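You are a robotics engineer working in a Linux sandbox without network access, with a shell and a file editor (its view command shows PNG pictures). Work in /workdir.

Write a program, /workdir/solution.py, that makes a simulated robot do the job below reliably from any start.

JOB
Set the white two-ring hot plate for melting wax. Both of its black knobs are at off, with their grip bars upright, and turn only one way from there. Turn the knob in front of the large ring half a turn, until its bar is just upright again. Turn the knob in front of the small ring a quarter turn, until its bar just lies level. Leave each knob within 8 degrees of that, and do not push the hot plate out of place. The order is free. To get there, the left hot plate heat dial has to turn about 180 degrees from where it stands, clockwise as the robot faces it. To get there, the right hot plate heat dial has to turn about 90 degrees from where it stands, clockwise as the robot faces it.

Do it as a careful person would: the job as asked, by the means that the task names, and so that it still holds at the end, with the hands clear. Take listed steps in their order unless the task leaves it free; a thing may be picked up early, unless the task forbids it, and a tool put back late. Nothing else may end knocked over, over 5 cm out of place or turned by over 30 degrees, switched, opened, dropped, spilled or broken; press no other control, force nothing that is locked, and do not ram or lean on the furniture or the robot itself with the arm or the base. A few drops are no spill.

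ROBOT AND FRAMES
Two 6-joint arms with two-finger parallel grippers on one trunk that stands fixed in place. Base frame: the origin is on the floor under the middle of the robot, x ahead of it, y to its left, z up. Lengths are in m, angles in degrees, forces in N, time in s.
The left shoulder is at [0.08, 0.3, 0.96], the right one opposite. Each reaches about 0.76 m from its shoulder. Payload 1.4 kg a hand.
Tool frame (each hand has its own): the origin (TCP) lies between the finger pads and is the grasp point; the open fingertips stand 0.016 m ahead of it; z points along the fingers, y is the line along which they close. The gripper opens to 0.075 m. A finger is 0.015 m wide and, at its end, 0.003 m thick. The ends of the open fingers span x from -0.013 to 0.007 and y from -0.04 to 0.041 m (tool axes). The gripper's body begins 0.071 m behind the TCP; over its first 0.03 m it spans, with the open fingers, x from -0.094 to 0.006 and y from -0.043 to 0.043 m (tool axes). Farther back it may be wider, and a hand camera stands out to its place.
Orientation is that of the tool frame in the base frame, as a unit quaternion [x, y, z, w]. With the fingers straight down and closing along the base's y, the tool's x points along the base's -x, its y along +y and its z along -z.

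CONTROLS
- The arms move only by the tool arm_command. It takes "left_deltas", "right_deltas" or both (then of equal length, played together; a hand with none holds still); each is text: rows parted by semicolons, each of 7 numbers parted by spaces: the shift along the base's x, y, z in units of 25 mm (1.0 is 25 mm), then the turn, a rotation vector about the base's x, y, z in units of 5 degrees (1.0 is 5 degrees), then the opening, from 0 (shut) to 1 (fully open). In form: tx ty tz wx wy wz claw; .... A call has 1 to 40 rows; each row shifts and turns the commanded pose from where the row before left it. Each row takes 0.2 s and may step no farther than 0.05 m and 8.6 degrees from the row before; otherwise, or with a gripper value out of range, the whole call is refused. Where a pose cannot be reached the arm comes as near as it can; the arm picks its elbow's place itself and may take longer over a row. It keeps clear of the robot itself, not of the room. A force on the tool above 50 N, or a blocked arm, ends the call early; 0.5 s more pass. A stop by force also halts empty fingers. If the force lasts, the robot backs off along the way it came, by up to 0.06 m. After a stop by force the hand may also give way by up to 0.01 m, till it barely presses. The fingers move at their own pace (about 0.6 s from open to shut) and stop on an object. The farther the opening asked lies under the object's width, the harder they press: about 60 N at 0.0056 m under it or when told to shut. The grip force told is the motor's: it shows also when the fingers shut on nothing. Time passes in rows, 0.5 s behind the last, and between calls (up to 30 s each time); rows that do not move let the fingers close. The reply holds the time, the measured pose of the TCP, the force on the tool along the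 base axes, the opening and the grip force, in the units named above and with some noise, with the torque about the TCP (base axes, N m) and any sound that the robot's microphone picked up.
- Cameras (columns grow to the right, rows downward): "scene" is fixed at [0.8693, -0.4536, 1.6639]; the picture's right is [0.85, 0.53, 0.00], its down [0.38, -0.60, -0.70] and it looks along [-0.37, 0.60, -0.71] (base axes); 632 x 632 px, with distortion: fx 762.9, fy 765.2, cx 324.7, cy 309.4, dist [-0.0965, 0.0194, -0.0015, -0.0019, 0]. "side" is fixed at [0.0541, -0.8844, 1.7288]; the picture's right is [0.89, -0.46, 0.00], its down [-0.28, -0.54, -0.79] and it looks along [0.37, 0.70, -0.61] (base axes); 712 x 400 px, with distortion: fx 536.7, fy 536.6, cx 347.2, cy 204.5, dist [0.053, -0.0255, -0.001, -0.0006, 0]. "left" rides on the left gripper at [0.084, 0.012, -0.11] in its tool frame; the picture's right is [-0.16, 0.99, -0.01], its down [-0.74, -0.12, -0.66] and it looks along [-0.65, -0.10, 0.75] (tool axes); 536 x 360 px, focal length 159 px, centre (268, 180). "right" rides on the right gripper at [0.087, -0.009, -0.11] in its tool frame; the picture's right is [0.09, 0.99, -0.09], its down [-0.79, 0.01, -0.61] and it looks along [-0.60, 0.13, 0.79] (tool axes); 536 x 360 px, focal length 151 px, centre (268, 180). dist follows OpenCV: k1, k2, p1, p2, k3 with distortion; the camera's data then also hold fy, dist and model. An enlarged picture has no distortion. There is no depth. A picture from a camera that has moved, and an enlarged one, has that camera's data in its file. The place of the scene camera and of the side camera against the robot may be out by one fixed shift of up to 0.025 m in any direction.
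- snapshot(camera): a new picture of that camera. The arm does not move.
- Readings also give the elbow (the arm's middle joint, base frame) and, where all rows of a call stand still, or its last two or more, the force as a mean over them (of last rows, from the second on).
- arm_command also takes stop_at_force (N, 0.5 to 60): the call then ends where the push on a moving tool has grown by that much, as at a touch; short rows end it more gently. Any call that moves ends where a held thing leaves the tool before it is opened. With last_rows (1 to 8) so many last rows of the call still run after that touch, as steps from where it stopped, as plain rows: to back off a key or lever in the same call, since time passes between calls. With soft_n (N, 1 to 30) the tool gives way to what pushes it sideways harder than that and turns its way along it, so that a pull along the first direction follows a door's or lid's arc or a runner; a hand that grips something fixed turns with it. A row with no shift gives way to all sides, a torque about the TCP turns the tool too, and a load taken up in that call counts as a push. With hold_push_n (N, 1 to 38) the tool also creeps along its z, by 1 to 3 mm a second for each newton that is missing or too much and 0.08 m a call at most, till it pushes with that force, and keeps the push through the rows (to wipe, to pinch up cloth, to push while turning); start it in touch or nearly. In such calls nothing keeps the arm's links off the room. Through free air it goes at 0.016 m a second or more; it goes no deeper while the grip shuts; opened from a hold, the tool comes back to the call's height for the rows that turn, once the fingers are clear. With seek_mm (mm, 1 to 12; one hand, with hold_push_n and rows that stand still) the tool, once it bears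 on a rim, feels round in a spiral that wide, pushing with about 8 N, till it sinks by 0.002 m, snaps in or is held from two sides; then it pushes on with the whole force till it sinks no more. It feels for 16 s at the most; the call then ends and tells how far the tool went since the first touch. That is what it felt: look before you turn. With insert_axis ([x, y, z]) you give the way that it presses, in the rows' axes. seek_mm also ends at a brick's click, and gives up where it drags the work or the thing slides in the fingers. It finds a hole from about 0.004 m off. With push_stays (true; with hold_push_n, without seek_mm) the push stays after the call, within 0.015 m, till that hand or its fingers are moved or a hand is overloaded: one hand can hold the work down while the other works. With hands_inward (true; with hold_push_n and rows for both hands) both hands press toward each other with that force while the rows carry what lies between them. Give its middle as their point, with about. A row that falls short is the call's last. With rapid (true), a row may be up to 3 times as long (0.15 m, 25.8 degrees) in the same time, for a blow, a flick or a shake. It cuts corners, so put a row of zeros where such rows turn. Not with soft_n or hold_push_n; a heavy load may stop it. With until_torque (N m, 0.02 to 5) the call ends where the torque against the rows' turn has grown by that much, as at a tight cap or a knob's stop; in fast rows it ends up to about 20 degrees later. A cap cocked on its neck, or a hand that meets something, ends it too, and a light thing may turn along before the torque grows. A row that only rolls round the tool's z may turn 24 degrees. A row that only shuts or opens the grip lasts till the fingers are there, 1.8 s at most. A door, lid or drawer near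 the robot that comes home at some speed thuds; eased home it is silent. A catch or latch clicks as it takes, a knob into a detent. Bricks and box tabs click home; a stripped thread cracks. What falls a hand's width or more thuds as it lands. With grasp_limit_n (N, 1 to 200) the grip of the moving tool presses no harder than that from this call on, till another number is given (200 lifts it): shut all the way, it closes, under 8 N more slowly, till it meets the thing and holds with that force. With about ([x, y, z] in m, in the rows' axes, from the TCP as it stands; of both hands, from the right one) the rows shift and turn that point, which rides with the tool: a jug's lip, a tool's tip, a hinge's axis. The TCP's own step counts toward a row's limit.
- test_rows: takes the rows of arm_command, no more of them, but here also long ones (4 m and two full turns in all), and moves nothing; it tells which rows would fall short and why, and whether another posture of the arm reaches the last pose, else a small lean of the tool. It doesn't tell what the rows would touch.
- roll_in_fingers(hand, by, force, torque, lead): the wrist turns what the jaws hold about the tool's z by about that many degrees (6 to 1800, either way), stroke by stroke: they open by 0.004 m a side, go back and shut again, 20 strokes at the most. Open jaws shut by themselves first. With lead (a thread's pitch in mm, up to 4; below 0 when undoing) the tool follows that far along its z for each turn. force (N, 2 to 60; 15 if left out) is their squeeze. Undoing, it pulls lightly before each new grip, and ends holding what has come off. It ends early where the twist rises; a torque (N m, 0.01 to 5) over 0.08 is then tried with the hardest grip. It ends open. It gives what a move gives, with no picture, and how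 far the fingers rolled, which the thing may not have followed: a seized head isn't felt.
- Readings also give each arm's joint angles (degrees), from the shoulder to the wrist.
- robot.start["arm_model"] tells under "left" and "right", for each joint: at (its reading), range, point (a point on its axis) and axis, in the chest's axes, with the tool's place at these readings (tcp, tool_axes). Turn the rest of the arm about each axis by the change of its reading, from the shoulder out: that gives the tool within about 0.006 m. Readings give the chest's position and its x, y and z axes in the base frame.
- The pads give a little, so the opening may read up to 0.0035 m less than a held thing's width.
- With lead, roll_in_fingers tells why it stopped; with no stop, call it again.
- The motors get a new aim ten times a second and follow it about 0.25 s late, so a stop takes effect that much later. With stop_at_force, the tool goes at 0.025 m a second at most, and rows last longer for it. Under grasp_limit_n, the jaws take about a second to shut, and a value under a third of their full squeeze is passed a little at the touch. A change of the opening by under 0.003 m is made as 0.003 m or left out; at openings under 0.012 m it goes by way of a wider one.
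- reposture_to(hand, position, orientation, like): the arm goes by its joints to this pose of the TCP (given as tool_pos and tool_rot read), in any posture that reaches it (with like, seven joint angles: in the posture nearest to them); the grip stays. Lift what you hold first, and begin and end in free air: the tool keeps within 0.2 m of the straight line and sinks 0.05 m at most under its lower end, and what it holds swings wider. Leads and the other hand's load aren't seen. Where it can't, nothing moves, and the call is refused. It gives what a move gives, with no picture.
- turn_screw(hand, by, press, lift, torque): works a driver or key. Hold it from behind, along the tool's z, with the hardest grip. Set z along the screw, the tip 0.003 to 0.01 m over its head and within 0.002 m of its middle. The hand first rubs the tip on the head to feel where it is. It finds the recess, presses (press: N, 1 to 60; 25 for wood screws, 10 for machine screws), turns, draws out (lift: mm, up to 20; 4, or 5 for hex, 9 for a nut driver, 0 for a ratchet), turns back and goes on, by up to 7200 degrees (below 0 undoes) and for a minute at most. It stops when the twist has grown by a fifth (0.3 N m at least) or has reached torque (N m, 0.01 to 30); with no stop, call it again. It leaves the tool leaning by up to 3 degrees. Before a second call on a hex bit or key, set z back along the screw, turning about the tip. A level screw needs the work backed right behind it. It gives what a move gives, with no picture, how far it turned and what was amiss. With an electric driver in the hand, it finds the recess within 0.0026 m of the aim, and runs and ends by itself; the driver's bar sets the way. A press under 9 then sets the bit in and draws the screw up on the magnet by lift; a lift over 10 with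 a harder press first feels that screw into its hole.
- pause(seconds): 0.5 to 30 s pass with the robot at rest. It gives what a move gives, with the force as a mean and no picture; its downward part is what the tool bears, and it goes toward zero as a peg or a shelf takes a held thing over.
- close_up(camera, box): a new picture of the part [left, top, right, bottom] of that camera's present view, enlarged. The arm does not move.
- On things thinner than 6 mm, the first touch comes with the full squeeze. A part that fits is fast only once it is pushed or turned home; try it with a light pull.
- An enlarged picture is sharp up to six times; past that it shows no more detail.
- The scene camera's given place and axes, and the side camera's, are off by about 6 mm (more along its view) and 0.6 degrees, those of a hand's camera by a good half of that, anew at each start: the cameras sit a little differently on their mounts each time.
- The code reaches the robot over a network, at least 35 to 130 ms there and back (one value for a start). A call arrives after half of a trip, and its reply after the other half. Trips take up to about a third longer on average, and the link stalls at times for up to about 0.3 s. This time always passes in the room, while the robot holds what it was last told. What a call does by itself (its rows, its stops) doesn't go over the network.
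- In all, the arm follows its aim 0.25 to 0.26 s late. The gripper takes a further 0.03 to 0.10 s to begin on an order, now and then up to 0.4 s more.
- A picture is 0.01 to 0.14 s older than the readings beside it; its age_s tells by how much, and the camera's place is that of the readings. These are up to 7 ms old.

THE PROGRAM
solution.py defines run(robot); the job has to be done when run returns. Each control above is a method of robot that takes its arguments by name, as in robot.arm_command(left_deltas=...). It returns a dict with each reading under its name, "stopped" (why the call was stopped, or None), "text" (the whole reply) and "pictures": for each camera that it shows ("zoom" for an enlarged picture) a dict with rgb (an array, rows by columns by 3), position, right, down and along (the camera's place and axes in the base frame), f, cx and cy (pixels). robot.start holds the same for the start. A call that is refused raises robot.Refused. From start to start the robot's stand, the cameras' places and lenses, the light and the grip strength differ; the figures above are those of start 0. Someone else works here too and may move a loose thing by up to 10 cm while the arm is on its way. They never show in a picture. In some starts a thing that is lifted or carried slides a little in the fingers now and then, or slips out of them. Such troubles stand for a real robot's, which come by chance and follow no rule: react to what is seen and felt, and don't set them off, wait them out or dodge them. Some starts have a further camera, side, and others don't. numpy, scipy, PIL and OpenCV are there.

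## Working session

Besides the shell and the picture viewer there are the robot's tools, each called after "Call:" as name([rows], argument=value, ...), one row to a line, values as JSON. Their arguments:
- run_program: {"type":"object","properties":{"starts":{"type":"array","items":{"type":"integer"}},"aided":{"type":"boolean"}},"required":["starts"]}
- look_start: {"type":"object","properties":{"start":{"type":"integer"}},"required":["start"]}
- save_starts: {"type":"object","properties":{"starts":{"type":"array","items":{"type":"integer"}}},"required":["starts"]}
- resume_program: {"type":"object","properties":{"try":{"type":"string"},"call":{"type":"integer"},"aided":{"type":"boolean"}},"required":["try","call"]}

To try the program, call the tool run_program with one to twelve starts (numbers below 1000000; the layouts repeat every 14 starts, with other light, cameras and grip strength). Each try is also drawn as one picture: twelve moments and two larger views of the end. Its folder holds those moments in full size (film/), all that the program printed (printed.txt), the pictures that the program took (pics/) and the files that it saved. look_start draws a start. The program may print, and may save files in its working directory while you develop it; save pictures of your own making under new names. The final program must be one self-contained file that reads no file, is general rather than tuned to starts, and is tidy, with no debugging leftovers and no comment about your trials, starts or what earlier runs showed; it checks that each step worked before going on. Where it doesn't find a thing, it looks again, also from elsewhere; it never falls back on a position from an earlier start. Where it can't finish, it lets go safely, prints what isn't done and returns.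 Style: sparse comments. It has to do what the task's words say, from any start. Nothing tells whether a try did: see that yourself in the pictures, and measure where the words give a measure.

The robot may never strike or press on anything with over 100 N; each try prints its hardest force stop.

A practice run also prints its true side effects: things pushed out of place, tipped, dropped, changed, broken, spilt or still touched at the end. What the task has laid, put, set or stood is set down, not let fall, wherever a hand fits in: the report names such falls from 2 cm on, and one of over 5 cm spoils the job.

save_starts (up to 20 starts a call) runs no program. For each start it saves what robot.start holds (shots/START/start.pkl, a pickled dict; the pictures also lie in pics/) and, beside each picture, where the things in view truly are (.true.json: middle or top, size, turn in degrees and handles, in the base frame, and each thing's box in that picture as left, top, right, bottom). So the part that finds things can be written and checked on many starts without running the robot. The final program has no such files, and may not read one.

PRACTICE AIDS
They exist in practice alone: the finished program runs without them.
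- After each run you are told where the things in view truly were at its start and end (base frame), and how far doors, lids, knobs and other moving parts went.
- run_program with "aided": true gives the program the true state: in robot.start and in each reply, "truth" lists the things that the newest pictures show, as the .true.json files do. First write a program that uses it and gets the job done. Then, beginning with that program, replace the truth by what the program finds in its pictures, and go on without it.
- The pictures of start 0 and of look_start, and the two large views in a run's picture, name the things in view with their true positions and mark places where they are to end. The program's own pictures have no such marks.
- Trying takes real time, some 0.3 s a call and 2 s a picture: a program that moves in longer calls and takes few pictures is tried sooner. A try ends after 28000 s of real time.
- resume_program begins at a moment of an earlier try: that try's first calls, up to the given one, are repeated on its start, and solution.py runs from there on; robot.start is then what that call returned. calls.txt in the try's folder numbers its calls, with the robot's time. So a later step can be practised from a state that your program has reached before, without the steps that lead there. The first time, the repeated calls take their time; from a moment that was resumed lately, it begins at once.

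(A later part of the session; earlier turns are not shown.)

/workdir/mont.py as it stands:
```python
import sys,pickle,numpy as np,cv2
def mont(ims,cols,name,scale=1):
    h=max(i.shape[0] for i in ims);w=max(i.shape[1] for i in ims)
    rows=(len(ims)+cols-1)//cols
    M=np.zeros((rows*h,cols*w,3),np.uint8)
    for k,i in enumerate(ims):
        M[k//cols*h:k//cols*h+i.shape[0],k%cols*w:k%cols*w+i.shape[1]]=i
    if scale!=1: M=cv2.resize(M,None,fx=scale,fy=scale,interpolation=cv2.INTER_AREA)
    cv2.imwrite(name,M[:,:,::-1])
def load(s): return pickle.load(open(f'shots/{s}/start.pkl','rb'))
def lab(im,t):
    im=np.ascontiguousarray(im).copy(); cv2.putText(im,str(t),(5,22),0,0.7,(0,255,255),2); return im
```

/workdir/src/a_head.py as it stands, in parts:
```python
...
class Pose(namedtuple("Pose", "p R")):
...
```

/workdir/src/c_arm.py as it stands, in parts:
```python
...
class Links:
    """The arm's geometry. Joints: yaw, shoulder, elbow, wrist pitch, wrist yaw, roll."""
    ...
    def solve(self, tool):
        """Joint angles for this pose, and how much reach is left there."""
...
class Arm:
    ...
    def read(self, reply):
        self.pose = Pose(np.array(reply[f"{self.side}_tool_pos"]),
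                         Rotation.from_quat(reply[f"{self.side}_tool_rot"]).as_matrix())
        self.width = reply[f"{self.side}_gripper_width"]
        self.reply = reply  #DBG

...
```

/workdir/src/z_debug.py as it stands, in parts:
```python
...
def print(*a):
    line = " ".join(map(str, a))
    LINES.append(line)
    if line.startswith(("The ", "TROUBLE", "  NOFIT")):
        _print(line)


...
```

```bash
cd /workdir && grep -n -B28 -A2 "TROUBLE" runs/012_start56/log.txt | cut -c1-250 | head -60; grep -n "^plan\|^look\|STROKE" runs/012_start56/log.txt | cut -c1-200
```

```text
44-  move t45.1 p [0.7549 0.1992 0.9485] err [-0.7  2.6  0.7] [-0.9  0.1  0.2] dq [ 0.25 -0.59  0.62  0.24  0.28 -0.96] lead [-0.09 -0.21  0.21 -0.45 -0.19  0.12] F [2.6, -0.4, -0.6] [-0.07, -0.05, -0.01] w 0.0331 23.1
45-  fingers t46.7 p [0.7546 0.1983 0.949 ] err [-1.   1.7  1.2] [-0.4  0.1  0.4] dq [ 0.09 -0.38  0.18  0.49 -0.17 -0.6 ] lead [-0.09 -0.21  0.21 -0.45 -0.19  0.12] F [-5.7, 2.8, -0.2] [-0.04, 0.01, -0.02] w 0.048 0.1
46-  SEEN 10 left roll 80.0 angle 32.0 moved [-0.   1.2 -1. ] [ 1.9 -0.2 -0.6] pinch [-1.6 -0.1  7.9] (25, 23, 9, 4)
47-STROKE left asked 35.0 got 31.5 -> 32.0
48-  move t50.0 p [0.7419 0.2    0.9504] err [ 0.9 -2.2 -2.5] [-0.2  0.1  0.2] dq [-0.18  0.82 -1.12  0.45 -0.23 -0.4 ] lead [ 0.06 -0.66 -0.88  0.58  0.16 -0.44] F [1.8, -0.6, -1.8] [0.01, -0.02, 0.01] w 0.048 0.1
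49-  move t51.0 p [0.7419 0.2    0.9505] err [ 0.9 -2.2 -2.4] [-0.2  0.1  0.2] dq [-0.18  0.82 -1.14  0.47 -0.23 -0.4 ] lead [ 0.06 -0.66 -0.88  0.58  0.16 -0.44] F [1.6, -0.3, -0.7] [0.04, -0.04, -0.02] w 0.048 0.1
50-   settle t52.0 p [0.7424 0.2004 0.9525] err [ 1.4 -1.8 -0.4] [-0.2 -0.5 -0.3] dq [-0.08  0.09  0.33 -1.02  0.19  0.09] lead [ 0.18 -1.04  0.21 -0.45  0.27  0.12] F [7.0, -3.6, 0.1] [0.01, 0.03, 0.08] w 0.048 0.1
51-  SEEN 11 left roll 45.0 angle 36.0 moved [-0.5 -2.2 -3. ] [-2.4 -0.2  0.5] pinch [ 2.3  1.6 16.9] (28, 23, 21, 6)
52-  move t54.5 p [0.7486 0.2054 0.9434] err [-4.8  4.1 -5.8] [0.4 1.3 1.4] dq [-0.   -1.02  2.42  0.18 -1.21 -0.66] lead [ 0.18  1.62 -0.66  0.43  0.27 -0.44] F [-6.6, 1.7, 1.8] [0.01, -0.16, -0.02] w 0.048 0.0
53-   settle t55.5 p [0.7491 0.2055 0.9435] err [-4.3  4.2 -5.7] [0.6 1.  1.5] dq [-0.06 -0.99  2.59 -0.28 -1.56 -0.52] lead [ 0.18  2.01 -0.88 -0.12  0.39  0.12] F [-5.0, 0.4, 3.7] [0.04, -0.1, 0.1] w 0.048 0.1
54-   settle t56.6 p [0.7494 0.2057 0.9428] err [-4.   4.4 -6.4] [1.2 1.  1.6] dq [-0.13 -0.72  2.38 -0.39 -1.9  -0.08] lead [ 0.23  2.31 -1.1   0.28  0.5   0.34] F [-9.4, 0.1, 3.2] [-0.01, -0.22, 0.13] w 0.048 0.0
55-   settle t57.6 p [0.7493 0.2056 0.9431] err [-4.1  4.3 -6.1] [1.2 1.  1.6] dq [-0.14 -0.75  2.36 -0.35 -1.91 -0.08] lead [ 0.33  2.31 -1.32  0.43  0.62  0.4 ] F [-6.0, -0.5, 2.1] [0.0, -0.17, 0.15] w 0.048 0.1
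56-  SEEN 12 left roll 45.0 angle 34.4 moved [-4.1  3.8  6.4] [1.6 0.6 0.4] pinch [ -0.3 -11.    2.4] (30, 23, 1, 6)
57-  move t59.7 p [0.7494 0.208  0.9536] err [ 1.   2.2 -0.1] [-0.2 -0.1  0.2] dq [ 0.21  0.29 -0.52  0.17  0.06 -0.13] lead [ 0.33 -1.04  0.21 -0.45 -0.19 -0.22] F [9.4, -3.1, 0.6] [0.05, 0.07, -0.03] w 0.048 0.2
58-   settle t60.7 p [0.7487 0.2054 0.9536] err [ 0.3 -0.4 -0.1] [-0.  -0.2  0.1] dq [-0.06  0.01  0.16 -0.36 -0.18 -0.05] lead [-0.09 -1.27  0.43 -0.59 -0.24  0.18] F [3.7, -0.7, -1.3] [0.0, 0.03, -0.01] w 0.048 0.0
59-  SEEN 13 left roll 45.0 angle 35.6 moved [ 6.1 -2.9 -5.4] [-1.1 -0.7 -0.4] pinch [-5.6  2.6 10.7] (29, 23, 23, 6)
60-  move t62.8 p [0.7492 0.2041 0.9403] err [ -3.4   4.6 -10. ] [0.8 1.9 0.7] dq [ 0.17  0.93 -0.85  1.93 -0.6   0.01] lead [-0.09  2.31 -1.32  0.43  0.62  0.4 ] F [-11.3, 2.6, 1.7] [-0.06, -0.21, 0.05] w 0.048 0.3
61-   settle t63.8 p [0.7505 0.2023 0.9442] err [-2.1  2.8 -6.1] [0.5 1.1 0.4] dq [ 0.1   0.3   0.08  0.78 -0.39  0.04] lead [-0.21 -0.48  0.43 -0.59  0.69  0.36] F [-6.3, 1.0, -0.9] [-0.02, -0.23, 0.05] w 0.048 0.1
62-   settle t64.8 p [0.7521 0.1983 0.9534] err [-0.5 -1.2  3.1] [-0.3 -0.6 -0.5] dq [-0.01 -2.22  4.16 -2.64  0.47  0.09] lead [-0.29 -1.27  0.2  -0.74  0.69  0.23] F [12.8, -4.1, -0.2] [0.04, 0.07, 0.06] w 0.048 0.0
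63-   settle t65.8 p [0.7507 0.2013 0.9443] err [-1.9  1.8 -6. ] [0.6 0.7 0.3] dq [-0.   -0.6   2.19 -0.87 -0.46  0.19] lead [-0.26  1.93 -1.1   0.28 -0.24 -0.04] F [-10.6, 3.6, 0.1] [-0.03, -0.13, 0.01] w 0.048 0.1
64-  SEEN 14 left roll 45.0 angle 34.0 moved [-1.9  2.2  4.1] [1.2 0.7 0.2] pinch [ 0.1 -8.7  2.2] (26, 23, 2, 6)
65-  move t67.5 p [0.7495 0.2005 0.9514] err [ 0.3 -1.1 -1.5] [-0.1  0.  -0.4] dq [ 0.   -0.07  0.45 -0.41  0.42  0.1 ] lead [-0.28 -0.89  0.37 -0.59 -0.24 -0.11] F [8.1, -2.4, 0.6] [0.02, 0.03, 0.0] w 0.048 0.0
66-  SEEN 15 left roll 45.0 angle 35.2 moved [ 1.5 -1.9 -3.6] [-1.2 -0.7 -0.2] pinch [-0.3  0.2  8.3] (28, 23, 21, 6)
67-  move t69.2 p [0.7494 0.2027 0.9434] err [-2.8  2.7 -7.5] [0.7 1.4 0.5] dq [ 0.04  0.66 -0.57  1.45 -0.57 -0.03] lead [-0.02  1.93 -1.1   0.28  0.58  0.39] F [-8.0, 2.2, 1.8] [-0.03, -0.12, -0.02] w 0.048 0.3
68-   settle t70.2 p [0.7509 0.2009 0.9433] err [-1.3  0.9 -7.6] [0.6 0.5 0.3] dq [-0.08 -0.42  2.3  -1.32 -0.58  0.17] lead [-0.14 -0.04  0.37 -0.59  0.69  0.41] F [12.3, -3.9, -0.5] [0.02, 0.02, 0.09] w 0.0484 0.3
69-   settle t71.2 p [0.7512 0.2033 0.9427] err [-1.   3.3 -8.2] [0.4 0.6 0.5] dq [ 0.16 -0.33  2.13 -1.09 -0.37  0.08] lead [ 0.12  1.22 -0.88  0.13  0.69 -0.09] F [-5.6, 0.5, 0.4] [0.01, -0.11, 0.07] w 0.048 0.9
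70-   settle t72.2 p [0.7502 0.2008 0.9434] err [-2.   0.8 -7.5] [0.4 0.9 0.2] dq [-0.04 -0.35  1.82 -0.54 -0.27  0.02] lead [-0.28  1.54 -1.1   0.28  0.69 -0.11] F [-8.1, 1.7, -0.7] [0.05, -0.12, 0.06] w 0.048 0.0
71-  SEEN 16 left roll 45.0 angle 34.0 moved [-1.   2.2  3.5] [1.3 0.4 0.3] pinch [  0.2 -10.2   2.6] (29, 23, 1, 6)
72:TROUBLE the fingers could not be lined up with the knob
73-  move t74.8 p [0.7255 0.1989 0.9648] err [ 1.3 -1.1 -1.1] [-0.1 -0.  -0.5] dq [ 0.05  0.24 -0.21 -0.14  0.55  0.18] lead [-0.28 -0.89  0.15 -0.44 -0.24 -0.11] F [8.8, -1.8, 0.4] [0.05, 0.02, -0.08] w 0.048 0.1
74-  move t76.6 p [0.6559 0.1987 1.037 ] err [ 1.7 -1.3  1.1] [-0.2 -0.5 -0.4] dq [ 0.02  0.02  0.09 -0.7   0.4   0.22] lead [-0.28 -0.89  0.15  0.28 -0.24 -0.11] F [5.6, -1.8, 0.3] [-0.02, -0.08, -0.03] w 0.048 0.2
--
192-   settle t210.3 p [0.751  0.2006 0.9583] err [ 0.3 -0.4  5.6] [-0.1 -0.3 -0. ] dq [-0.03 -0.05 -0.91  0.6  -0.03  0.01] lead [ 0.01 -2.3   1.32 -0.9   0.09  0.18] F [4.4, -1.5, -0.5] [0.02, 0.0, 0.03] w 0.0484 0.0
193-   settle t211.3 p [0.7512 0.2004 0.9584] err [ 0.5 -0.6  5.7] [-0.  -0.5  0.1] dq [-0.08  0.07 -1.05  0.52 -0.22  0.04] lead [ 0.09 -2.16  1.32 -0.9   0.19  0.17] F [3.5, -0.9, -0.6] [0.03, 0.04, 0.0] w 0.0484 0.0
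194-   settle t212.3 p [0.7515 0.201  0.9585] err [0.8 0.  5.8] [-0.  -0.5  0.1] dq [-0.01  0.15 -1.24  0.6  -0.16  0.07] lead [ 0.17 -2.26  1.32 -0.9   0.32  0.14] F [0.4, 0.2, -0.2] [0.02, 0.0, 0.01] w 0.0484 0.1
195-  SEEN 48 left roll 50.0 angle 153.7 moved [-1.2 -0.8 -1.5] [ 0.2 -0.   0.1] pinch [1.1 6.7 7.4] (27, 23, 22, 6)
196-  move t213.8 p [0.753  0.2016 0.9629] err [ 0.9 -0.4 11.3] [-0.2 -0.9  0.1] dq [-0.05 -0.04 -1.86  1.02 -0.2  -0.04] lead [ 0.17 -1.24  0.5  -0.9   0.32  0.14] F [-9.1, 1.5, -1.5] [0.01, -0.07, 0.02] w 0.0484 0.7
197-   settle t214.8 p [0.7519 0.2019 0.9514] err [-0.2 -0.1 -0.2] [ 0.1 -0.1  0. ] dq [-0.03 -0.17  0.45 -0.35 -0.08  0.08] lead [ 0.21 -1.12  1.32 -0.9   0.44  0.25] F [-15.2, 4.2, -2.4] [-0.03, -0.1, 0.06] w 0.0484 0.2
198-  SEEN 49 left roll 50.0 angle 153.6 moved [-0.8 -0.5 -0.4] [-0.4  0.2 -0.1] pinch [0.9 0.3 6. ] (28, 23, 21, 6)
199-  fingers t217.3 p [0.7519 0.2007 0.9531] err [-0.2 -1.3  1.5] [-0.1  0.1 -0.1] dq [-0.09  0.15 -0.73  0.68  0.1  -0.06] lead [ 0.21 -1.12  1.32 -0.9   0.44  0.25] F [3.3, -2.7, 0.2] [0.0, 0.03, 0.03] w 0.0331 24.0
200-  move t220.5 p [0.7545 0.1948 0.9499] err [-2.  -2.   1.5] [-1.2  0.4 -0.1] dq [-0.11 -0.83  0.48  1.08  0.44 -1.35] lead [-0.17 -1.62  1.32 -0.9  -0.13  0.31] F [1.0, -0.6, -0.9] [-0.05, -0.09, 0.04] w 0.0331 23.9
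201-  fingers t222.1 p [0.7557 0.1951 0.9518] err [-0.8 -1.7  3.4] [-0.4  0.  -0.5] dq [-0.06 -0.79  0.62  0.21  0.5  -0.32] lead [-0.17 -1.62  1.32 -0.9  -0.13  0.31] F [0.1, 0.4, 0.0] [-0.07, 0.09, -0.02] w 0.0484 0.0
202-  SEEN 50 left roll 77.29311655554693 angle 178.7 moved [-0.5  0.3 -0.3] [ 1.3 -0.6 -0.6] pinch [2.5 3.  7.1] (26, 23, 11, 3)
203-STROKE left asked 27.3 got 26.0 -> 178.7
204-  move t225.6 p [0.7264 0.2046 0.9615] err [-1.6 -1.1  6. ] [-0.1 -0.5 -0.2] dq [-0.13 -1.04  0.97 -0.51  0.01  0.05] lead [-0.17 -2.26  1.32 -0.9  -0.13  0.14] F [6.1, -1.8, 0.2] [0.03, 0.07, -0.05] w 0.0484 0.0
205-  SEEN 51 left roll 50 angle 178.7 moved [ 5.3 -2.9 -1.7] [-1.5 -0.2  0.5] pinch [-3.8  7.8 35. ] (24, 23, 23, 6)
206-The left knob is turned by 179 degrees.
207-  move t228.3 p [0.6996 0.2065 0.9789] err [-0.4  0.8  8.4] [-0.  -0.7 -0.2] dq [ 0.07 -0.94  0.32 -0.21  0.15  0.29] lead [-0.17 -2.26  1.32 -0.9  -0.13  0.14] F [6.3, -1.2, 0.2] [0.01, 0.05, -0.06] w 0.0484 0.1
208-  move t230.1 p [0.6275 0.2043 1.0488] err [-2.5 -1.4  8.3] [-0.2 -1.3 -0.2] dq [-0.27 -1.25  0.93 -1.02 -0.14  0.19] lead [-0.17 -2.26  1.32 -0.22 -0.13  0.14] F [4.4, -1.1, 0.8] [-0.07, -0.02, -0.04] w 0.0484 0.1
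209-  move t234.3 p [0.4206 0.0233 1.0949] err [0.6 2.4 4.9] [-0.8 -0.7  0.1] dq [ 0.31 -1.04  0.71 -0.83  0.15  0.14] lead [-0.17 -2.26  0.42 -0.22  0.07  0.14] F [0.7, 0.7, -2.1] [-0.02, -0.06, -0.02] w 0.0484 0.1
210-look right [ 0.7683 -0.0308  0.9217] None (31, 14, 31, 0)
211-look right [0.4857 0.0358 1.0738] None (11, 0, 0, 0)
212-look right [ 0.6765 -0.3198  1.0096] None (8, 5, 3, 0)
213-  move t237.4 p [ 0.4812 -0.0414  1.0834] err [ 1.2 -2.3  3.4] [-0.6 -0.1 -0.1] dq [ 0.03  2.22 -4.96  2.31  0.36 -0.09] lead [ 0.21  0.08  0.42 -0.22  0.44  0.31] F [1.6, -1.5, 3.9] [0.05, 0.04, 0.05] w 0.0484 0.0
214-look right [ 0.7779 -0.0221  0.9209] None (23, 10, 31, 6)
215-look right [ 0.7302 -0.3673  0.9981] None (23, 10, 31, 6)
216-look right [ 0.6145 -0.1071  1.0353] None (10, 0, 1, 0)
217-  move t240.8 p [0.4495 0.0801 1.0753] err [-0.5 -0.8  5.3] [-1.  -0.7 -0.1] dq [ 0.01 -0.74  0.16 -0.48  0.31 -0.21] lead [ 0.21 -2.26  1.32 -0.9   0.44  0.31] F [4.7, -4.8, 4.2] [0.02, 0.13, 0.02] w 0.0484 0.1
218-look right [ 0.7623 -0.0304  0.9242] (array([ 0.7414, -0.0267,  0.9335]), -4.718856989052858) (27, 19, 31, 0)
219-plan left Plan(merit=0, tilt=0, first=0, last=0, back=0)
3:look left [0.7467 0.1938 0.934 ] (array([0.7609, 0.1909, 0.9311]), -3.840063793471547) (37, 15, 31, 0)
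4:plan left Plan(merit=0.0019258650829300805, tilt=20, first=45, last=80, back=0.01)
7:plan left Plan(merit=0.0022862194097060307, tilt=21, first=45, last=80, back=0.01)
13:plan left Plan(merit=0.0018301392311726138, tilt=20, first=45, last=80, back=0.01)
47:STROKE left asked 35.0 got 31.5 -> 32.0
76:look left [0.7468 0.1991 0.9352] (array([0.7205, 0.2002, 0.9474]), 35.407555234949456) (18, 23, 31, 0)
77:plan left Plan(merit=0.01987802807121471, tilt=32, first=-25, last=40, back=0.025)
80:plan left Plan(merit=0.0017156947434932783, tilt=20, first=50, last=80, back=0.01)
83:plan left Plan(merit=0.0017156947434932783, tilt=20, first=50, last=80, back=0.01)
112:STROKE left asked 30.0 got 33.8 -> 68.7
136:STROKE left asked 30.0 got 27.7 -> 96.4
164:STROKE left asked 30.0 got 28.1 -> 124.5
178:STROKE left asked 30.0 got 28.2 -> 152.7
203:STROKE left asked 27.3 got 26.0 -> 178.7
210:look right [ 0.7683 -0.0308  0.9217] None (31, 14, 31, 0)
211:look right [0.4857 0.0358 1.0738] None (11, 0, 0, 0)
212:look right [ 0.6765 -0.3198  1.0096] None (8, 5, 3, 0)
214:look right [ 0.7779 -0.0221  0.9209] None (23, 10, 31, 6)
215:look right [ 0.7302 -0.3673  0.9981] None (23, 10, 31, 6)
216:look right [ 0.6145 -0.1071  1.0353] None (10, 0, 1, 0)
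218:look right [ 0.7623 -0.0304  0.9242] (array([ 0.7414, -0.0267,  0.9335]), -4.718856989052858) (27, 19, 31, 0)
219:plan left Plan(merit=0, tilt=0, first=0, last=0, back=0)
224:look right [ 0.7602 -0.0267  0.9303] (array([ 0.7402, -0.0262,  0.939 ]), -0.6098254288058198) (31, 23, 31, 8)
225:plan right Plan(merit=0.005127797694070269, tilt=31, first=50, last=80, back=0.01)
228:plan right Plan(merit=0.005607638325202815, tilt=32, first=50, last=80, back=0.01)
237:plan right Plan(merit=0.00467991436433937, tilt=30, first=50, last=80, back=0.01)
255:STROKE right asked 30.0 got 29.8 -> 30.1
266:STROKE right asked 30.0 got 30.4 -> 60.4
276:STROKE right asked 29.6 got 29.0 -> 89.4
```

```bash
cd /workdir && head -22 runs/012_start42/log.txt | cut -c1-250; grep -n "^plan\|^look\|STROKE\|NOFIT\|TROUBLE" runs/012_start42/log.txt | cut -c1-200
```

```text
  move t2.2 p [0.3029 0.2986 1.0112] err [-2.   0.2  1.2] [-0.  -0.1 -0.1] dq [ 0.02 -0.51  0.25  0.14 -0.    0.13] lead [ 0.    0.06 -0.44  0.3   0.    0.  ] F [-3.2, 0.1, -2.1] [-0.02, -0.03, 0.01] w 0.075 0.0
  move t5.1 p [0.4193 0.2193 1.0916] err [-0.7 -0.7  1.6] [-0.4 -0.1 -0. ] dq [-0.01 -0.16 -0.17  0.19  0.24 -0.22] lead [-0.23 -0.77  0.44 -0.3  -0.23 -0.44] F [3.5, -0.9, 1.8] [0.0, 0.07, -0.03] w 0.075 0.1
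look left [0.7416 0.1955 0.9282] (array([0.762 , 0.1916, 0.923 ]), -2.8199363111546107) (26, 15, 31, 0)
plan left Plan(merit=0.0022862194097060307, tilt=21, first=45, last=80, back=0.01)
  move t9.8 p [0.6505 0.2013 0.9988] err [-2.2 -0.  -1. ] [-0.   0.4 -0.1] dq [-0.04 -0.32  0.44  0.33  0.12 -0.12] lead [ 0.17  0.77 -0.44 -0.3  -0.23  0.44] F [-6.3, 2.9, -1.2] [-0.02, 0.1, -0.02] w 0.048 0.2
  SEEN 0 left roll None angle 0.3 moved [-10.1  12.7  -6.3] [ 2.4 -1.4  0.2] pinch [ 13.2  39.  114. ] (37, 23, 22, 8)
plan left Plan(merit=0.0022862194097060307, tilt=21, first=45, last=80, back=0.01)
  move t11.9 p [0.6987 0.2108 0.9619] err [-2.2  1.6 -1. ] [0.4 0.4 0. ] dq [ 0.05 -0.37  0.64  0.17 -0.1   0.24] lead [ 0.23  0.77 -0.44 -0.3   0.23  0.44] F [-7.8, 2.0, 0.3] [0.0, 0.05, 0.05] w 0.048 0.0
  SEEN 1 left roll None angle 0.5 moved [0.1 2.2 0.1] [-0.9  0.  -0.1] pinch [-1.5  9.9 60.7] (29, 23, 22, 8)
  move t13.9 p [0.7249 0.2058 0.9463] err [-0.8 -0.6  0.5] [ 0.2 -0.1  0. ] dq [-0.13 -0.22  0.42 -0.26 -0.25  0.16] lead [ 0.23  0.77 -0.44  0.3   0.23  0.44] F [-9.3, 1.6, -0.7] [-0.01, -0.06, 0.02] w 0.048 0.1
  mount False [-8.8718  2.2031 -1.874 ] [0.68 0.44]
  SEEN 2 left roll 45 angle 1.0 moved [-0.5  1.4 -0.6] [ 0.1 -0.3  0.1] pinch [ 1.3 -1.  31.9] (31, 22, 3, 8)
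clock: 15.7
left_tool_pos: [0.7259, 0.2059, 0.9487]
left_tool_rot: [0.222, 0.853, 0.201, 0.426]
left_wrist_force: [-4.8, 0.6, 0.3]
left_torque: [-0.01, -0.05, -0.02]
left_gripper_width: 0.048
left_gripper_force: 0.1
left_joint angles: [14.6, 70.4, 0.0, 18.5, 37.6, 110.8, -25.1]
left_elbow: [0.3201, 0.232, 1.0479]
left hand out of reach, approached as far as the arm can: row 4 (row 4: the arm is stretched; short by 0.002 m and 4.0 degrees)
3:look left [0.7416 0.1955 0.9282] (array([0.762 , 0.1916, 0.923 ]), -2.8199363111546107) (26, 15, 31, 0)
4:plan left Plan(merit=0.0022862194097060307, tilt=21, first=45, last=80, back=0.01)
7:plan left Plan(merit=0.0022862194097060307, tilt=21, first=45, last=80, back=0.01)
34:TROUBLE the left arm fell short (out of reach)
38:look left [0.749  0.1968 0.9252] None (37, 11, 31, 2)
39:look left [0.4942 0.3401 1.053 ] None (8, 5, 1, 0)
40:look left [0.5725 0.2114 0.9866] None (10, 2, 0, 0)
42:look left [0.7515 0.1947 0.9278] (array([0.7666, 0.1931, 0.9246]), 0.6520620849108464) (26, 16, 31, 8)
43:plan left Plan(merit=0.002921653636961929, tilt=22, first=40, last=80, back=0.01)
46:plan left Plan(merit=0.0022862194097060307, tilt=21, first=45, last=80, back=0.01)
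58:plan left Plan(merit=0.0015457951764607162, tilt=19, first=50, last=80, back=0.01)
80:STROKE left asked 30.0 got 27.7 -> 28.8
101:  NOFIT 17 (27, 23, 7, 3)
103:STROKE left asked 30.0 got 27.4 -> 56.2
125:STROKE left asked 30.0 got 25.3 -> 81.5
139:STROKE left asked 30.0 got 29.5 -> 111.0
158:STROKE left asked 30.0 got 27.7 -> 138.7
173:STROKE left asked 30.0 got 27.3 -> 166.0
184:STROKE left asked 14.0 got 12.4 -> 178.4
193:look right [ 0.7603 -0.0221  0.9287] (array([ 0.7367, -0.0224,  0.9391]), -0.8340982785256723) (28, 23, 31, 8)
194:plan right Plan(merit=0.005127797694070269, tilt=31, first=50, last=80, back=0.01)
197:plan right Plan(merit=0.005127797694070269, tilt=31, first=50, last=80, back=0.01)
206:plan right Plan(merit=0.004546953258383314, tilt=30, first=50, last=80, back=0.01)
224:STROKE right asked 30.0 got 29.1 -> 29.5
235:STROKE right asked 30.0 got 30.1 -> 59.6
245:STROKE right asked 30.0 got 30.8 -> 90.4
```

```bash
cd /workdir && sed -n 1,46p runs/012_start56/log.txt | cut -c1-250; cat t7.py; ls shots
```

```text
  move t2.2 p [0.3021 0.3011 1.0122] err [-0.2  1.3  2.2] [-0.  -0.2  0.1] dq [ 0.28 -0.2  -0.33  0.3  -0.    0.16] lead [ 0.    0.03 -0.44  0.3   0.    0.  ] F [-2.0, -0.4, -1.5] [-0.02, -0.04, 0.04] w 0.0749 0.0
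  move t5.2 p [0.4176 0.2192 1.0906] err [-2.4 -0.8  0.6] [-0.4 -0.2 -0.3] dq [-0.05 -0.67  0.55 -0.16  0.38 -0.06] lead [-0.23 -0.77  0.44 -0.3  -0.23 -0.44] F [2.7, 0.4, 1.7] [0.04, 0.04, -0.07] w 0.0749 0.0
look left [0.7467 0.1938 0.934 ] (array([0.7609, 0.1909, 0.9311]), -3.840063793471547) (37, 15, 31, 0)
plan left Plan(merit=0.0019258650829300805, tilt=20, first=45, last=80, back=0.01)
  move t9.7 p [0.6513 0.2028 1.0099] err [-1.2  1.3 -1.2] [ 0.2  0.5 -0.2] dq [ 0.13 -0.16  0.23  0.35  0.27  0.24] lead [ 0.23  0.77 -0.44 -0.3  -0.23  0.44] F [-5.5, 1.2, -2.6] [-0.01, 0.03, 0.02] w 0.048 0.0
  SEEN 0 left roll None angle 0.7 moved [-6.2 10.4 -9.9] [ 4.5 -1.4  0.1] pinch [  7.9  45.4 116.5] (28, 23, 25, 7)
plan left Plan(merit=0.0022862194097060307, tilt=21, first=45, last=80, back=0.01)
  move t11.7 p [0.7046 0.2042 0.9694] err [ 2.  -0.5  2.3] [ 0.2 -0.1 -0.2] dq [ 0.01  0.4  -1.13  0.59  0.08  0.3 ] lead [ 0.23  0.77 -0.44 -0.3   0.23  0.44] F [-2.1, -0.5, 0.7] [-0.01, 0.06, 0.07] w 0.048 0.0
  SEEN 1 left roll None angle 0.7 moved [-0.7  2.3  0.5] [-1.2  0.2 -0.1] pinch [ 0.9 13.9 56.7] (29, 23, 22, 8)
  move t13.6 p [0.7268 0.2025 0.9501] err [-0.4  0.1 -0.5] [ 0.3 -0.1  0. ] dq [-0.06 -0.21  0.68 -0.63 -0.2   0.25] lead [ 0.23  0.77 -0.44  0.3   0.23  0.44] F [-9.2, 2.1, 0.4] [-0.04, -0.06, 0.04] w 0.048 0.0
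  mount True [-0.8387  1.6722  1.1275] [1.   0.92]
  SEEN 2 left roll 45 angle 1.2 moved [-1.7  2.7  0.1] [0.1 0.1 0. ] pinch [ 1.6 -3.1 30.7] (24, 21, 22, 6)
plan left Plan(merit=0.0018301392311726138, tilt=20, first=45, last=80, back=0.01)
  move t16.4 p [0.7277 0.2045 0.9655] err [-0.3 -0.1 -3. ] [0.1 0.6 0.1] dq [-0.04  0.28 -0.33  0.71 -0.13 -0.18] lead [-0.23 -0.77  0.44 -0.3  -0.23  0.44] F [5.6, -2.6, -0.2] [-0.02, 0.0, -0.02] w 0.048 0.1
  mount False [-0.8383  1.3949  0.9591] [0.64 0.72]
  SEEN 3 left roll 80 angle 0.7 moved [ 5.   0.3 -3.9] [ 0.9 -0.5 -0.2] pinch [-4.6 11.8 37.1] (26, 23, 0, 6)
  move t19.1 p [0.7278 0.2048 0.9507] err [ 0.   0.1 -1.5] [-0.2  0.1  0.3] dq [-0.01  0.23 -0.24  0.18 -0.15 -0.36] lead [ 0.23 -0.63 -0.44  0.3   0.23 -0.44] F [-0.6, -0.3, -1.8] [0.06, -0.03, -0.01] w 0.048 0.0
  mount True [-0.59    1.5698  1.0933] [1.   0.84]
  SEEN 4 left roll 45 angle 0.4 moved [ 0.4  0.5 -0.6] [-1.6  0.6  0.3] pinch [-0.9 -2.7 30.7] (24, 21, 22, 5)
  move t21.1 p [0.7434 0.2032 0.9479] err [ 0.3  1.1 -2.5] [-0.1  0.2  0.2] dq [ 0.1   0.34 -0.26  0.13 -0.05 -0.22] lead [ 0.23  0.77 -0.44  0.3  -0.23 -0.44] F [-8.5, 3.2, -1.0] [-0.04, -0.03, -0.01] w 0.048 0.0
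  move t22.1 p [0.7434 0.2032 0.9479] err [ 0.3  1.1 -2.5] [-0.1  0.2  0.2] dq [ 0.1   0.34 -0.26  0.13 -0.05 -0.22] lead [ 0.23  0.77 -0.44  0.3  -0.23 -0.44] F [-9.0, 2.5, -0.3] [-0.04, -0.01, -0.03] w 0.048 0.1
  mount True [-0.6778  1.5661  1.2944] [1. 1.]
  SEEN 5 left roll 45.0 angle 1.0 moved [-0.9  1.6  0.7] [ 0.2 -0.  -0.1] pinch [-0.3 -3.9 14.1] (24, 23, 22, 7)
  move t24.3 p [0.7513 0.2044 0.9503] err [-1.3  2.4  0.6] [-0.1  0.6  0.1] dq [ 0.22 -0.1  -0.4   1.08  0.24 -0.2 ] lead [ 0.23  0.77 -0.44  0.3   0.23  0.38] F [-7.0, 1.6, 0.1] [-0.05, -0.12, 0.03] w 0.048 0.1
   settle t25.4 p [0.7502 0.2037 0.9408] err [-2.4  1.7 -8.9] [1.1 1.  1. ] dq [-0.22  0.75  0.01  0.42 -1.41  0.15] lead [-0.23  0.85  0.44 -0.3  -0.23  0.44] F [7.8, -1.8, 1.4] [0.02, 0.01, -0.01] w 0.048 0.2
   settle t26.4 p [0.7512 0.2044 0.9488] err [-1.4  2.4 -0.9] [0.6 0.4 0.7] dq [-0.02  0.34 -0.65  0.79 -0.89  0.05] lead [ 0.12 -0.77  0.42 -0.45  0.12 -0.01] F [-4.4, 0.8, -0.9] [-0.02, -0.06, 0.0] w 0.048 0.0
   settle t27.4 p [0.7514 0.2049 0.951 ] err [-1.2  2.9  1.3] [0.2 0.2 0.7] dq [ 0.07  0.14 -0.7   0.87 -0.67 -0.19] lead [ 0.13 -1.04  0.43 -0.6   0.23 -0.16] F [3.3, -2.1, -0.9] [0.09, 0.05, 0.04] w 0.048 0.0
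  mount True [-0.4879  2.0182  0.9209] [1. 1.]
  SEEN 6 left roll 45.0 angle 1.1 moved [-1.7  4.1  5.4] [0.5 0.2 0.2] pinch [-1.3 -3.2  1.8] (23, 23, 22, 6)
  move t29.4 p [0.7485 0.2047 0.9547] err [ 0.1  0.5 -0. ] [-0.1 -0.   0.1] dq [ 0.05  0.04 -0.09  0.06  0.02 -0.12] lead [ 0.13 -1.04  0.43 -0.6  -0.06 -0.44] F [1.6, -0.8, -1.4] [0.0, 0.03, -0.03] w 0.048 0.0
  mount True [-0.8095  1.6841  1.2924] [1.   0.92]
  SEEN 7 left roll 45.0 angle 1.0 moved [ 0.9 -2.5 -4. ] [ 0.1 -0.1 -0.1] pinch [-1.5  2.5  9.4] (26, 22, 21, 6)
  move t31.2 p [0.751  0.2034 0.9548] err [-0.6  0.5  3.4] [-0.3 -0.2  0.2] dq [ 0.03 -0.63  0.59 -0.16 -0.01 -0.26] lead [ 0.05  0.47 -0.22  0.15  0.03 -0.12] F [-8.0, 2.4, 0.0] [-0.04, -0.04, 0.01] w 0.048 0.2
   settle t32.2 p [0.7512 0.2022 0.9537] err [-0.4 -0.7  2.3] [-0.1 -0.1 -0.3] dq [-0.01 -0.66  0.88 -0.4   0.29  0.06] lead [-0.06  0.85 -0.44  0.28  0.07  0.32] F [0.8, -0.5, 1.7] [0.0, 0.02, 0.02] w 0.048 0.1
   settle t33.2 p [0.7505 0.2038 0.9481] err [-1.1  0.9 -3.3] [-0.   0.4 -0.2] dq [ 0.11 -0.62  1.67 -0.65  0.3   0.01] lead [-0.03  1.24 -0.66  0.43 -0.12  0.13] F [7.1, -2.0, 2.2] [0.01, 0.09, 0.04] w 0.048 0.0
   settle t34.2 p [0.7502 0.2025 0.9438] err [-1.4 -0.4 -7.6] [ 0.2  0.9 -0.2] dq [-0.03  0.1   0.89 -0.08  0.17  0.03] lead [-0.12  1.62 -0.88  0.58 -0.23  0.1 ] F [-5.7, 1.8, -0.2] [-0.04, -0.02, 0.02] w 0.048 0.0
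  SEEN 8 left roll 45.0 angle 0.8 moved [0.8 0.6 1.1] [0.3 0.1 0.1] pinch [-0.2 -8.6  4.1] (24, 23, 1, 6)
  move t35.6 p [0.7495 0.2036 0.9501] err [-1.   1.4 -2. ] [-0.2  0.1  0.2] dq [ 0.09 -0.63  1.57 -0.81 -0.05 -0.24] lead [-0.12 -1.04  0.43 -0.6  -0.23 -0.27] F [16.2, -5.0, 0.0] [0.06, 0.12, 0.01] w 0.048 0.1
   settle t36.6 p [0.7493 0.2015 0.947 ] err [-1.2 -0.7 -5.1] [ 0.3  0.4 -0.1] dq [-0.11 -0.22  1.35 -0.69 -0.11  0.19] lead [-0.19  0.84 -0.88  0.58 -0.07  0.27] F [-0.6, 0.0, 0.9] [-0.02, -0.02, 0.04] w 0.048 0.1
   settle t37.7 p [0.7499 0.2032 0.9483] err [-0.6  1.  -3.8] [0.  0.6 0.1] dq [ 0.09  0.41 -0.43  0.69  0.09 -0.13] lead [ 0.13  1.51 -1.1   0.73  0.23 -0.31] F [-7.8, 2.7, -0.7] [0.04, 0.02, -0.03] w 0.048 0.0
   settle t38.7 p [0.75   0.2014 0.9484] err [-0.5 -0.8 -3.7] [ 0.1  0.4 -0.2] dq [-0.06  0.11  0.35 -0.09  0.1   0.01] lead [-0.09  0.29  0.18 -0.45 -0.04  0.08] F [-1.5, 1.3, -0.7] [-0.01, -0.02, 0.07] w 0.048 0.0
  SEEN 9 left roll 45.0 angle 1.2 moved [ 1.4 -0.7 -0.5] [-1.1 -0.4 -0.2] pinch [-0.5 -3.2  5.6] (24, 23, 22, 6)
  fingers t41.1 p [0.7508 0.2016 0.9501] err [ 0.3 -0.6 -2. ] [ 0.  -0.  -0.1] dq [-0.03  0.02  0.44 -0.5   0.07  0.08] lead [-0.09  0.29  0.18 -0.45 -0.04  0.08] F [1.7, 0.0, -0.2] [0.08, -0.07, 0.07] w 0.0331 23.8
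  move t45.1 p [0.7549 0.1992 0.9485] err [-0.7  2.6  0.7] [-0.9  0.1  0.2] dq [ 0.25 -0.59  0.62  0.24  0.28 -0.96] lead [-0.09 -0.21  0.21 -0.45 -0.19  0.12] F [2.6, -0.4, -0.6] [-0.07, -0.05, -0.01] w 0.0331 23.1
  fingers t46.7 p [0.7546 0.1983 0.949 ] err [-1.   1.7  1.2] [-0.4  0.1  0.4] dq [ 0.09 -0.38  0.18  0.49 -0.17 -0.6 ] lead [-0.09 -0.21  0.21 -0.45 -0.19  0.12] F [-5.7, 2.8, -0.2] [-0.04, 0.01, -0.02] w 0.048 0.1
  SEEN 10 left roll 80.0 angle 32.0 moved [-0.   1.2 -1. ] [ 1.9 -0.2 -0.6] pinch [-1.6 -0.1  7.9] (25, 23, 9, 4)
import json,time,types,glob
exec(''.join(open('src/'+f).read() for f in ('a_head.py','b_vision.py','c_arm.py','d_plan.py','e_task.py')))
from mont import load
import base
np.set_printoptions(precision=3,suppress=True,linewidth=160)
def true_clear(tool,side,TT):
    f=FINGER+[0,WORK_OPENING/2,0]; H=np.vstack([f,f*[1,-1,1],CAMERA*[1,1 if side=='left' else -1,1]]); P=tool.apply(H); rad=np.r_[np.zeros(len(H)-1),0.016]; o=[]
    for n in('trivet','kettle base'):
        t=TT[n]; a=np.hypot(*(P[:,:2]-t['centre'][:2]).T)-0.09; b=P[:,2]-t['foot_top_z'][1]
        o.append((np.where((a>0)&(b>0),np.hypot(a,b),np.maximum(a,b))-rad).min())
    return min(o)
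for s,dx in [(0,0.01),(0,0.02),(0,0.03),(9,0.015),(10,0.015),(12,0.015)]+[(s,0) for s in range(14)]:
    rb=types.SimpleNamespace(start=load(s)); A={h:Arm(rb,h) for h in('left','right')}
    T=json.load(open(f'shots/{s}/pics/000_scene.true.json'))['things']; o=[]
    TT={t['name']:t for f in glob.glob(f'shots/{s}/pics/*.true.json') for t in json.load(open(f))['things']}
    for k,side in((0,'left'),(1,'left'),(1,'right')):
        t=T[k]; kn=Knob(['left','right'][k]); kn.place(Pose(np.array(t['pivot'])+[dx,0,0],base.frame(t['axis'])))
        t0=time.time();p=plan_strokes(A[side],kn)
        if p.merit:
            G=[grip_pose(p.tilt,r) for r in range(p.first,p.last+1,5)]
            o.append('%d %4d a%d %3d..%3d c%2d r%3d true%3d'%(p.back*1e3,p.merit*1e5,p.tilt,p.first,p.last,1000*min(clearance(g,side) for g in G),1000*min(A[side].links.solve(kn.frame@g)[1] for g in G),1000*min(true_clear(kn.frame@g,side,TT) for g in G)))
        else: o.append('-'*34)
    print('%2d'%s,' | '.join(o),dx,'%.1f'%(time.time()-t0))
0
1
10
11
12
13
14
15
16
17
18
19
2
3
4
5
6
7
8
9
```

```bash
cd /workdir && ls runs/012_start56; sed -n 18,30p runs/012_start56/calls.txt | cut -c1-260; ls *.py; python - <<'E'
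import types
exec(''.join(open('src/'+f).read() for f in ('a_head.py','b_vision.py','c_arm.py','d_plan.py','e_task.py')))
from mont import load
st=load(0); L=Links(st,'left')
np.set_printoptions(precision=4,suppress=True,linewidth=160)
print(L.root,L.neck,L.lengths,L.wrist)
P=Pose(np.array([0.7259, 0.2059, 0.9487]),Rotation.from_quat([0.222, 0.853, 0.201, 0.426]).as_matrix())
q,r=L.solve(P); print(np.degrees(q),r)
m=st['arm_model']['left']; print(m['range'], m['at'])
print(st['left_tool_rot'],st['left_joint angles'])
E
```

```text
calls.txt
data.pkl
film
film.png
log.txt
pics
printed.txt
solution.py
18 22.2 s close_up
19 24.3 s arm_command
20 25.4 s arm_command
21 26.4 s arm_command
22 27.4 s arm_command
23 27.5 s close_up
24 29.4 s arm_command
25 29.5 s close_up
26 31.2 s arm_command
27 32.2 s arm_command
28 33.2 s arm_command
29 34.2 s arm_command
30 34.3 s close_up
base.py
feas.py
kin.py
mont.py
setg.py
show.py
solution.py
t1.py
t10.py
t11.py
t2.py
t3.py
t4.py
t5.py
t6.py
t7.py
t8.py
t9.py
util.py
[0.06   0.2998 0.9601] 0.020000249998437525 [0.264  0.2523 0.074 ] [-0.044  -0.     -0.1663]
[-14.5518  70.1308   5.3406  50.9874 -20.7499  25.1785] 0.000560334539525531
[[-148.0, 173.0], [-88.0, 118.0], [0.0, 0.0], [2.0, 175.0], [-88.0, 88.0], [2.0, 178.0], [-118.0, 118.0]] [0.32, 7.8, 0.0, 118.07, 54.85, 90.36, -0.24]
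[0.005, 1.0, 0.004, -0.006] [0.3, 7.8, 0.0, 118.1, 54.9, 90.4, -0.2]
```

```bash
cd /workdir && cat show.py; python show.py 012_start56:5,6,7,11,12,13
```

```text
import pickle,sys
exec(''.join(open('src/'+f).read() for f in ('a_head.py','b_vision.py')))
from mont import mont,lab
np.set_printoptions(precision=1,suppress=True,linewidth=160)
def view(e): return View(e['picture'],e['tool'][1]@e['mount'])
if __name__=='__main__':
  ims=[]
  for a in sys.argv[1:]:
    run,idx=a.split(':'); D=pickle.load(open(f'runs/{run}/data.pkl','rb'))
    for i in map(int,idx.split(',')):
        e=D[i]; v=view(e); DEBUG.clear(); r=fit_knob(v,Pose(*e['guess']))
        im=(255*(e['picture']['rgb']/255.)**0.6).astype(np.uint8)
        if 'marks' in DEBUG:
            E=mark_errors(v,DEBUG['marks'],*r) if r else [np.zeros(len(m[0])) for m in DEBUG['marks']]
            for m,er in zip(DEBUG['marks'],E):
                for u,x in zip(v.project(m[2]),er): cv2.circle(im,tuple(np.round(u).astype(int)),2,(0,255,0) if abs(x)<4e-4 else (255,0,0),-1)
            print(run,i,r and round(r[1],1),e['truth'] and 210-e['truth']['now'],np.array(DEBUG['counts']),E[3]*1e3)
        ims.append(lab(im,i))
  mont(ims,3,'v/m1.png')
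012_start56 5 1.0 0.0 [24 23 22  7] [ 0.  -0.   0.   0.4 -0.2  0.5  0.   0.3]
012_start56 6 1.1 0.0 [23 23 22  6] [ 0.1 -0.1 -0.   0.3 -0.   0.2]
012_start56 7 1.0 0.0 [26 22 21  6] [ 0.  -0.2 -0.   0.2  0.   0.1]
012_start56 11 36.0 33.599999999999994 [28 23 21  6] [ 0.2 -0.  -0.   0.3  0.   0.3]
012_start56 12 34.4 33.5 [30 23  1  6] [ 0.  -0.  -0.1  0.2  0.   0. ]
012_start56 13 35.6 33.5 [29 23 23  6] [ 0.1 -0.1 -0.   0.2 -0.   0.2]
```

View /workdir/v/m1.png

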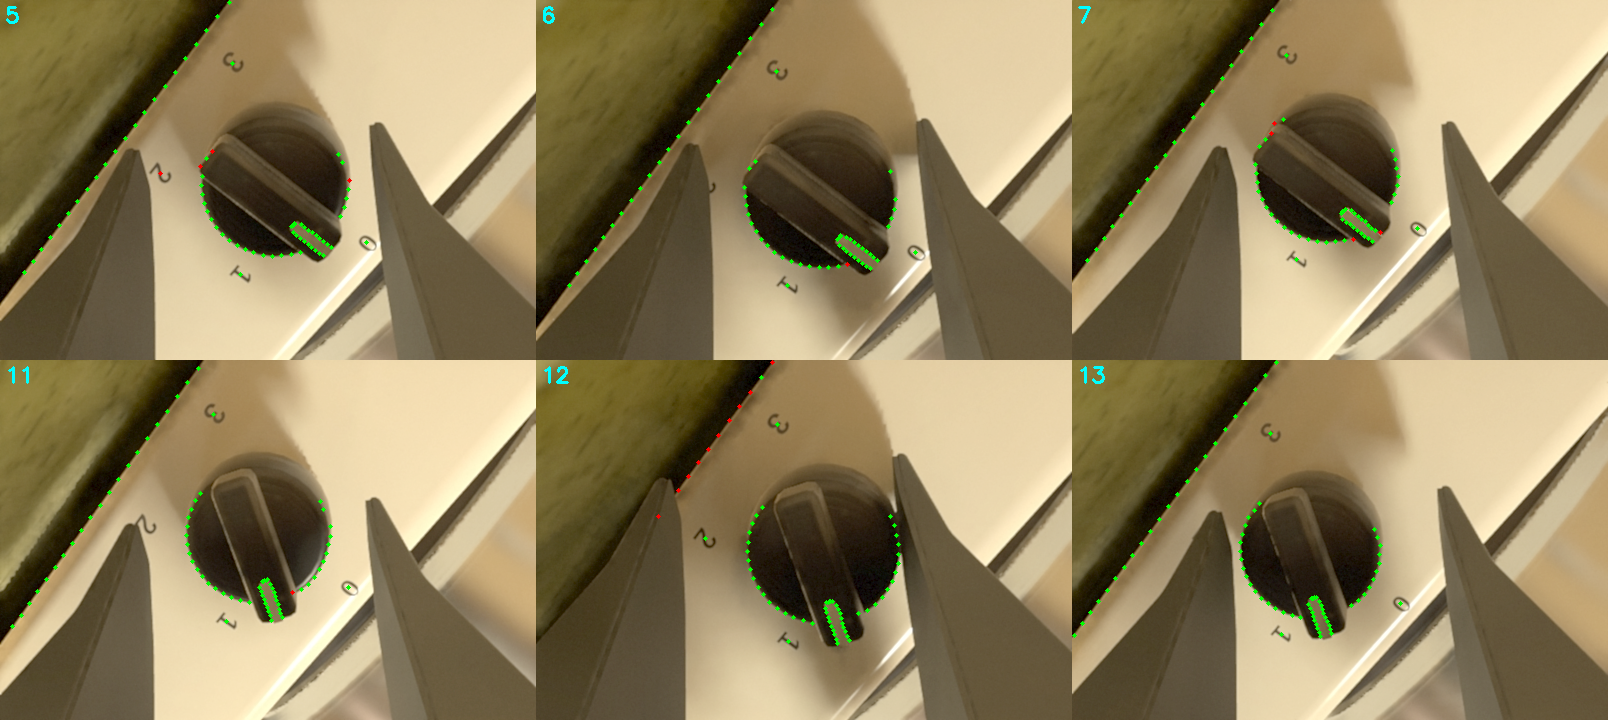

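```bash
cd /workdir && python - <<'E'
import json,glob,numpy as np,collections
np.set_printoptions(precision=3,suppress=True,linewidth=200)
R=collections.defaultdict(list)
for s in range(20):
    TT={t['name']:t for f in glob.glob(f'shots/{s}/pics/*.true.json') for t in json.load(open(f))['things']}
    k=next(t for n,t in TT.items() if n.startswith('left hot')); p=np.array(k['pivot']); ax=np.array(k['axis'])
    if s<14: print(s,p,'yaw %.1f'%np.degrees(np.arctan(ax[1]/ax[0])),end=' | ')
    for n,t in TT.items():
        if 'centre' in t and 'foot_top_z' in t: R[n].append([*(np.array(t['centre'][:2])-p[:2]),t['foot_top_z'][1]-p[2],max(t.get('size',[0])[:2])])
print()
for n,v in R.items():
    v=np.array(v); print(n.ljust(28),len(v),v.min(0),v.max(0))
E
cat t6.py; cat util.py
```

```text
0 [0.766 0.194 0.953] yaw -5.8 | 1 [0.66  0.399 0.959] yaw 4.7 | 2 [0.646 0.297 0.949] yaw 4.1 | 3 [0.643 0.309 0.958] yaw 2.3 | 4 [0.682 0.208 0.955] yaw -6.4 | 5 [0.668 0.24  0.947] yaw -1.8 | 6 [0.663 0.403 0.948] yaw 5.2 | 7 [0.627 0.28  0.944] yaw -0.0 | 8 [0.664 0.25  0.96 ] yaw -2.3 | 9 [0.698 0.247 0.945] yaw -1.2 | 10 [0.709 0.229 0.957] yaw -5.2 | 11 [0.654 0.261 0.952] yaw -2.9 | 12 [0.693 0.249 0.949] yaw -1.2 | 13 [0.692 0.226 0.943] yaw -4.7 | 
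trivet                       20 [-0.267 -0.387 -0.024  0.18 ] [-0.15  -0.252 -0.023  0.18 ]
kettle base                  20 [-0.204 -0.07  -0.019  0.179] [-0.193 -0.03  -0.018  0.179]
kettle base plug             20 [-0.215  0.169  0.128  0.04 ] [-0.177  0.208  0.129  0.04 ]
kettle                       20 [-0.288 -0.846  0.154  0.219] [-0.12  -0.805  0.155  0.219]
cockle shell                 15 [-0.12  -0.823 -0.024  0.029] [ 0.032 -0.769 -0.018  0.043]
whelk shell                  15 [-0.07  -0.829 -0.02   0.034] [ 0.085 -0.706 -0.015  0.047]
scallop shell                17 [-0.117 -0.879 -0.029  0.041] [ 0.043 -0.706 -0.026  0.056]
kitchen scale                2 [ 0.027 -0.469 -0.023  0.22 ] [ 0.027 -0.469 -0.023  0.22 ]
melting pan                  2 [0.218 0.014 0.157 0.365] [0.218 0.014 0.157 0.365]
hot plate                    2 [ 0.138 -0.106  0.044  0.46 ] [ 0.138 -0.106  0.044  0.46 ]
wax pouring pitcher          2 [ 0.152 -0.241  0.17   0.144] [ 0.152 -0.241  0.17   0.144]
wooden shell tray            3 [-0.061 -0.8   -0.025  0.267] [ 0.028 -0.798 -0.024  0.267]
import pickle,time
exec(open('src/a_head.py').read()+open('src/b_vision.py').read())
np.set_printoptions(precision=1,suppress=True,linewidth=160)
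for s in (3,4,5,9):
    d=pickle.load(open(f'runs/004_start{s}/data.pkl','rb'))
    for e in d['D']:
        if e['tag']!='look': continue
        t=time.time(); P=knob_pairs(View(e['wide'])); print(s,e['side'],len(P),'%.2f'%(time.time()-t))
        for pr in P:
            print('   ',[(k.p-T)*1000 for k,T in zip(pr,d['P'])],np.degrees(turn_between(Pose(0,d['F']),pr[0])))
        if P:
            for k,z,T in zip(P[0],e['zoom'],d['P']):
                r=fit_knob(View(z),k)
                print('      ',r and ((r[0].p-T)*1000,np.degrees(turn_between(Pose(0,d['F']),r[0])),round(r[1],1)),np.array(DEBUG.get('counts')))
import numpy as np, cv2, json
from scipy.spatial.transform import Rotation as Rot
def pic(path):
    p=json.load(open(path+'.json')); p={k:(np.array(v) if isinstance(v,list) else v) for k,v in p.items()}
    p['rgb']=cv2.imread(path+'.png')[:,:,::-1].copy(); return p
def proj(p,X):
    X=np.atleast_2d(X); d=X-p['position']; c=np.c_[d@p['right'],d@p['down'],d@p['along']]
    K=np.array([[p['f'],0,p['cx']],[0,p.get('fy',p['f']),p['cy']],[0,0,1]])
    return cv2.projectPoints(c,np.zeros(3),np.zeros(3),K,np.array(p.get('dist',np.zeros(5)),float))[0].reshape(-1,2)
```

```bash
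cd /workdir && grep -h "mount" runs/012_start42/log.txt | head -8; python show.py 012_start42:0,1,2,5,17 012_start44:2
```

```text
  mount False [-8.8718  2.2031 -1.874 ] [0.68 0.44]
  mount True [-7.1854  2.6764 -0.305 ] [0.84 1.  ]
  mount True [-7.3144  2.4582 -0.4098] [0.96 0.84]
  mount False [-7.2297  2.365  -0.1019] [0.76 0.72]
  mount True [-7.3418  2.2785 -0.2442] [0.6  0.92]
  mount True [-6.9281  2.1289 -0.2456] [1.   0.96]
  mount True [-7.2717  2.2852 -0.2572] [1. 1.]
  mount True [-4.9528 -0.5487  5.4198] [0.88 0.8 ]
012_start42 0 0.3 0.0 [37 23 22  8] [-0.  -0.   0.1 -0.1  0.  -0.1 -0.  -0.2]
012_start42 1 0.5 0.0 [29 23 22  8] [ 0.  -0.   0.   0.2 -0.1  0.3  0.1  0.1]
012_start42 2 1.0 0.0 [31 22  3  8] [ 0.  -0.1  0.   0.  -0.1  0.2 -0.   0. ]
012_start42 5 1.0 0.0 [29 21  1  7] [ 0.1 -0.5 -0.   0.  -0.   0.1  0.  -0. ]
012_start42 17 None 56.400000000000006 [27 23  7  3] [0. 0. 0. 0.]
012_start44 2 -0.2 0.0 [37 23 31  8] [ 0.   0.1  0.   0.  -0.1  0.1  0.  -0. ]
```

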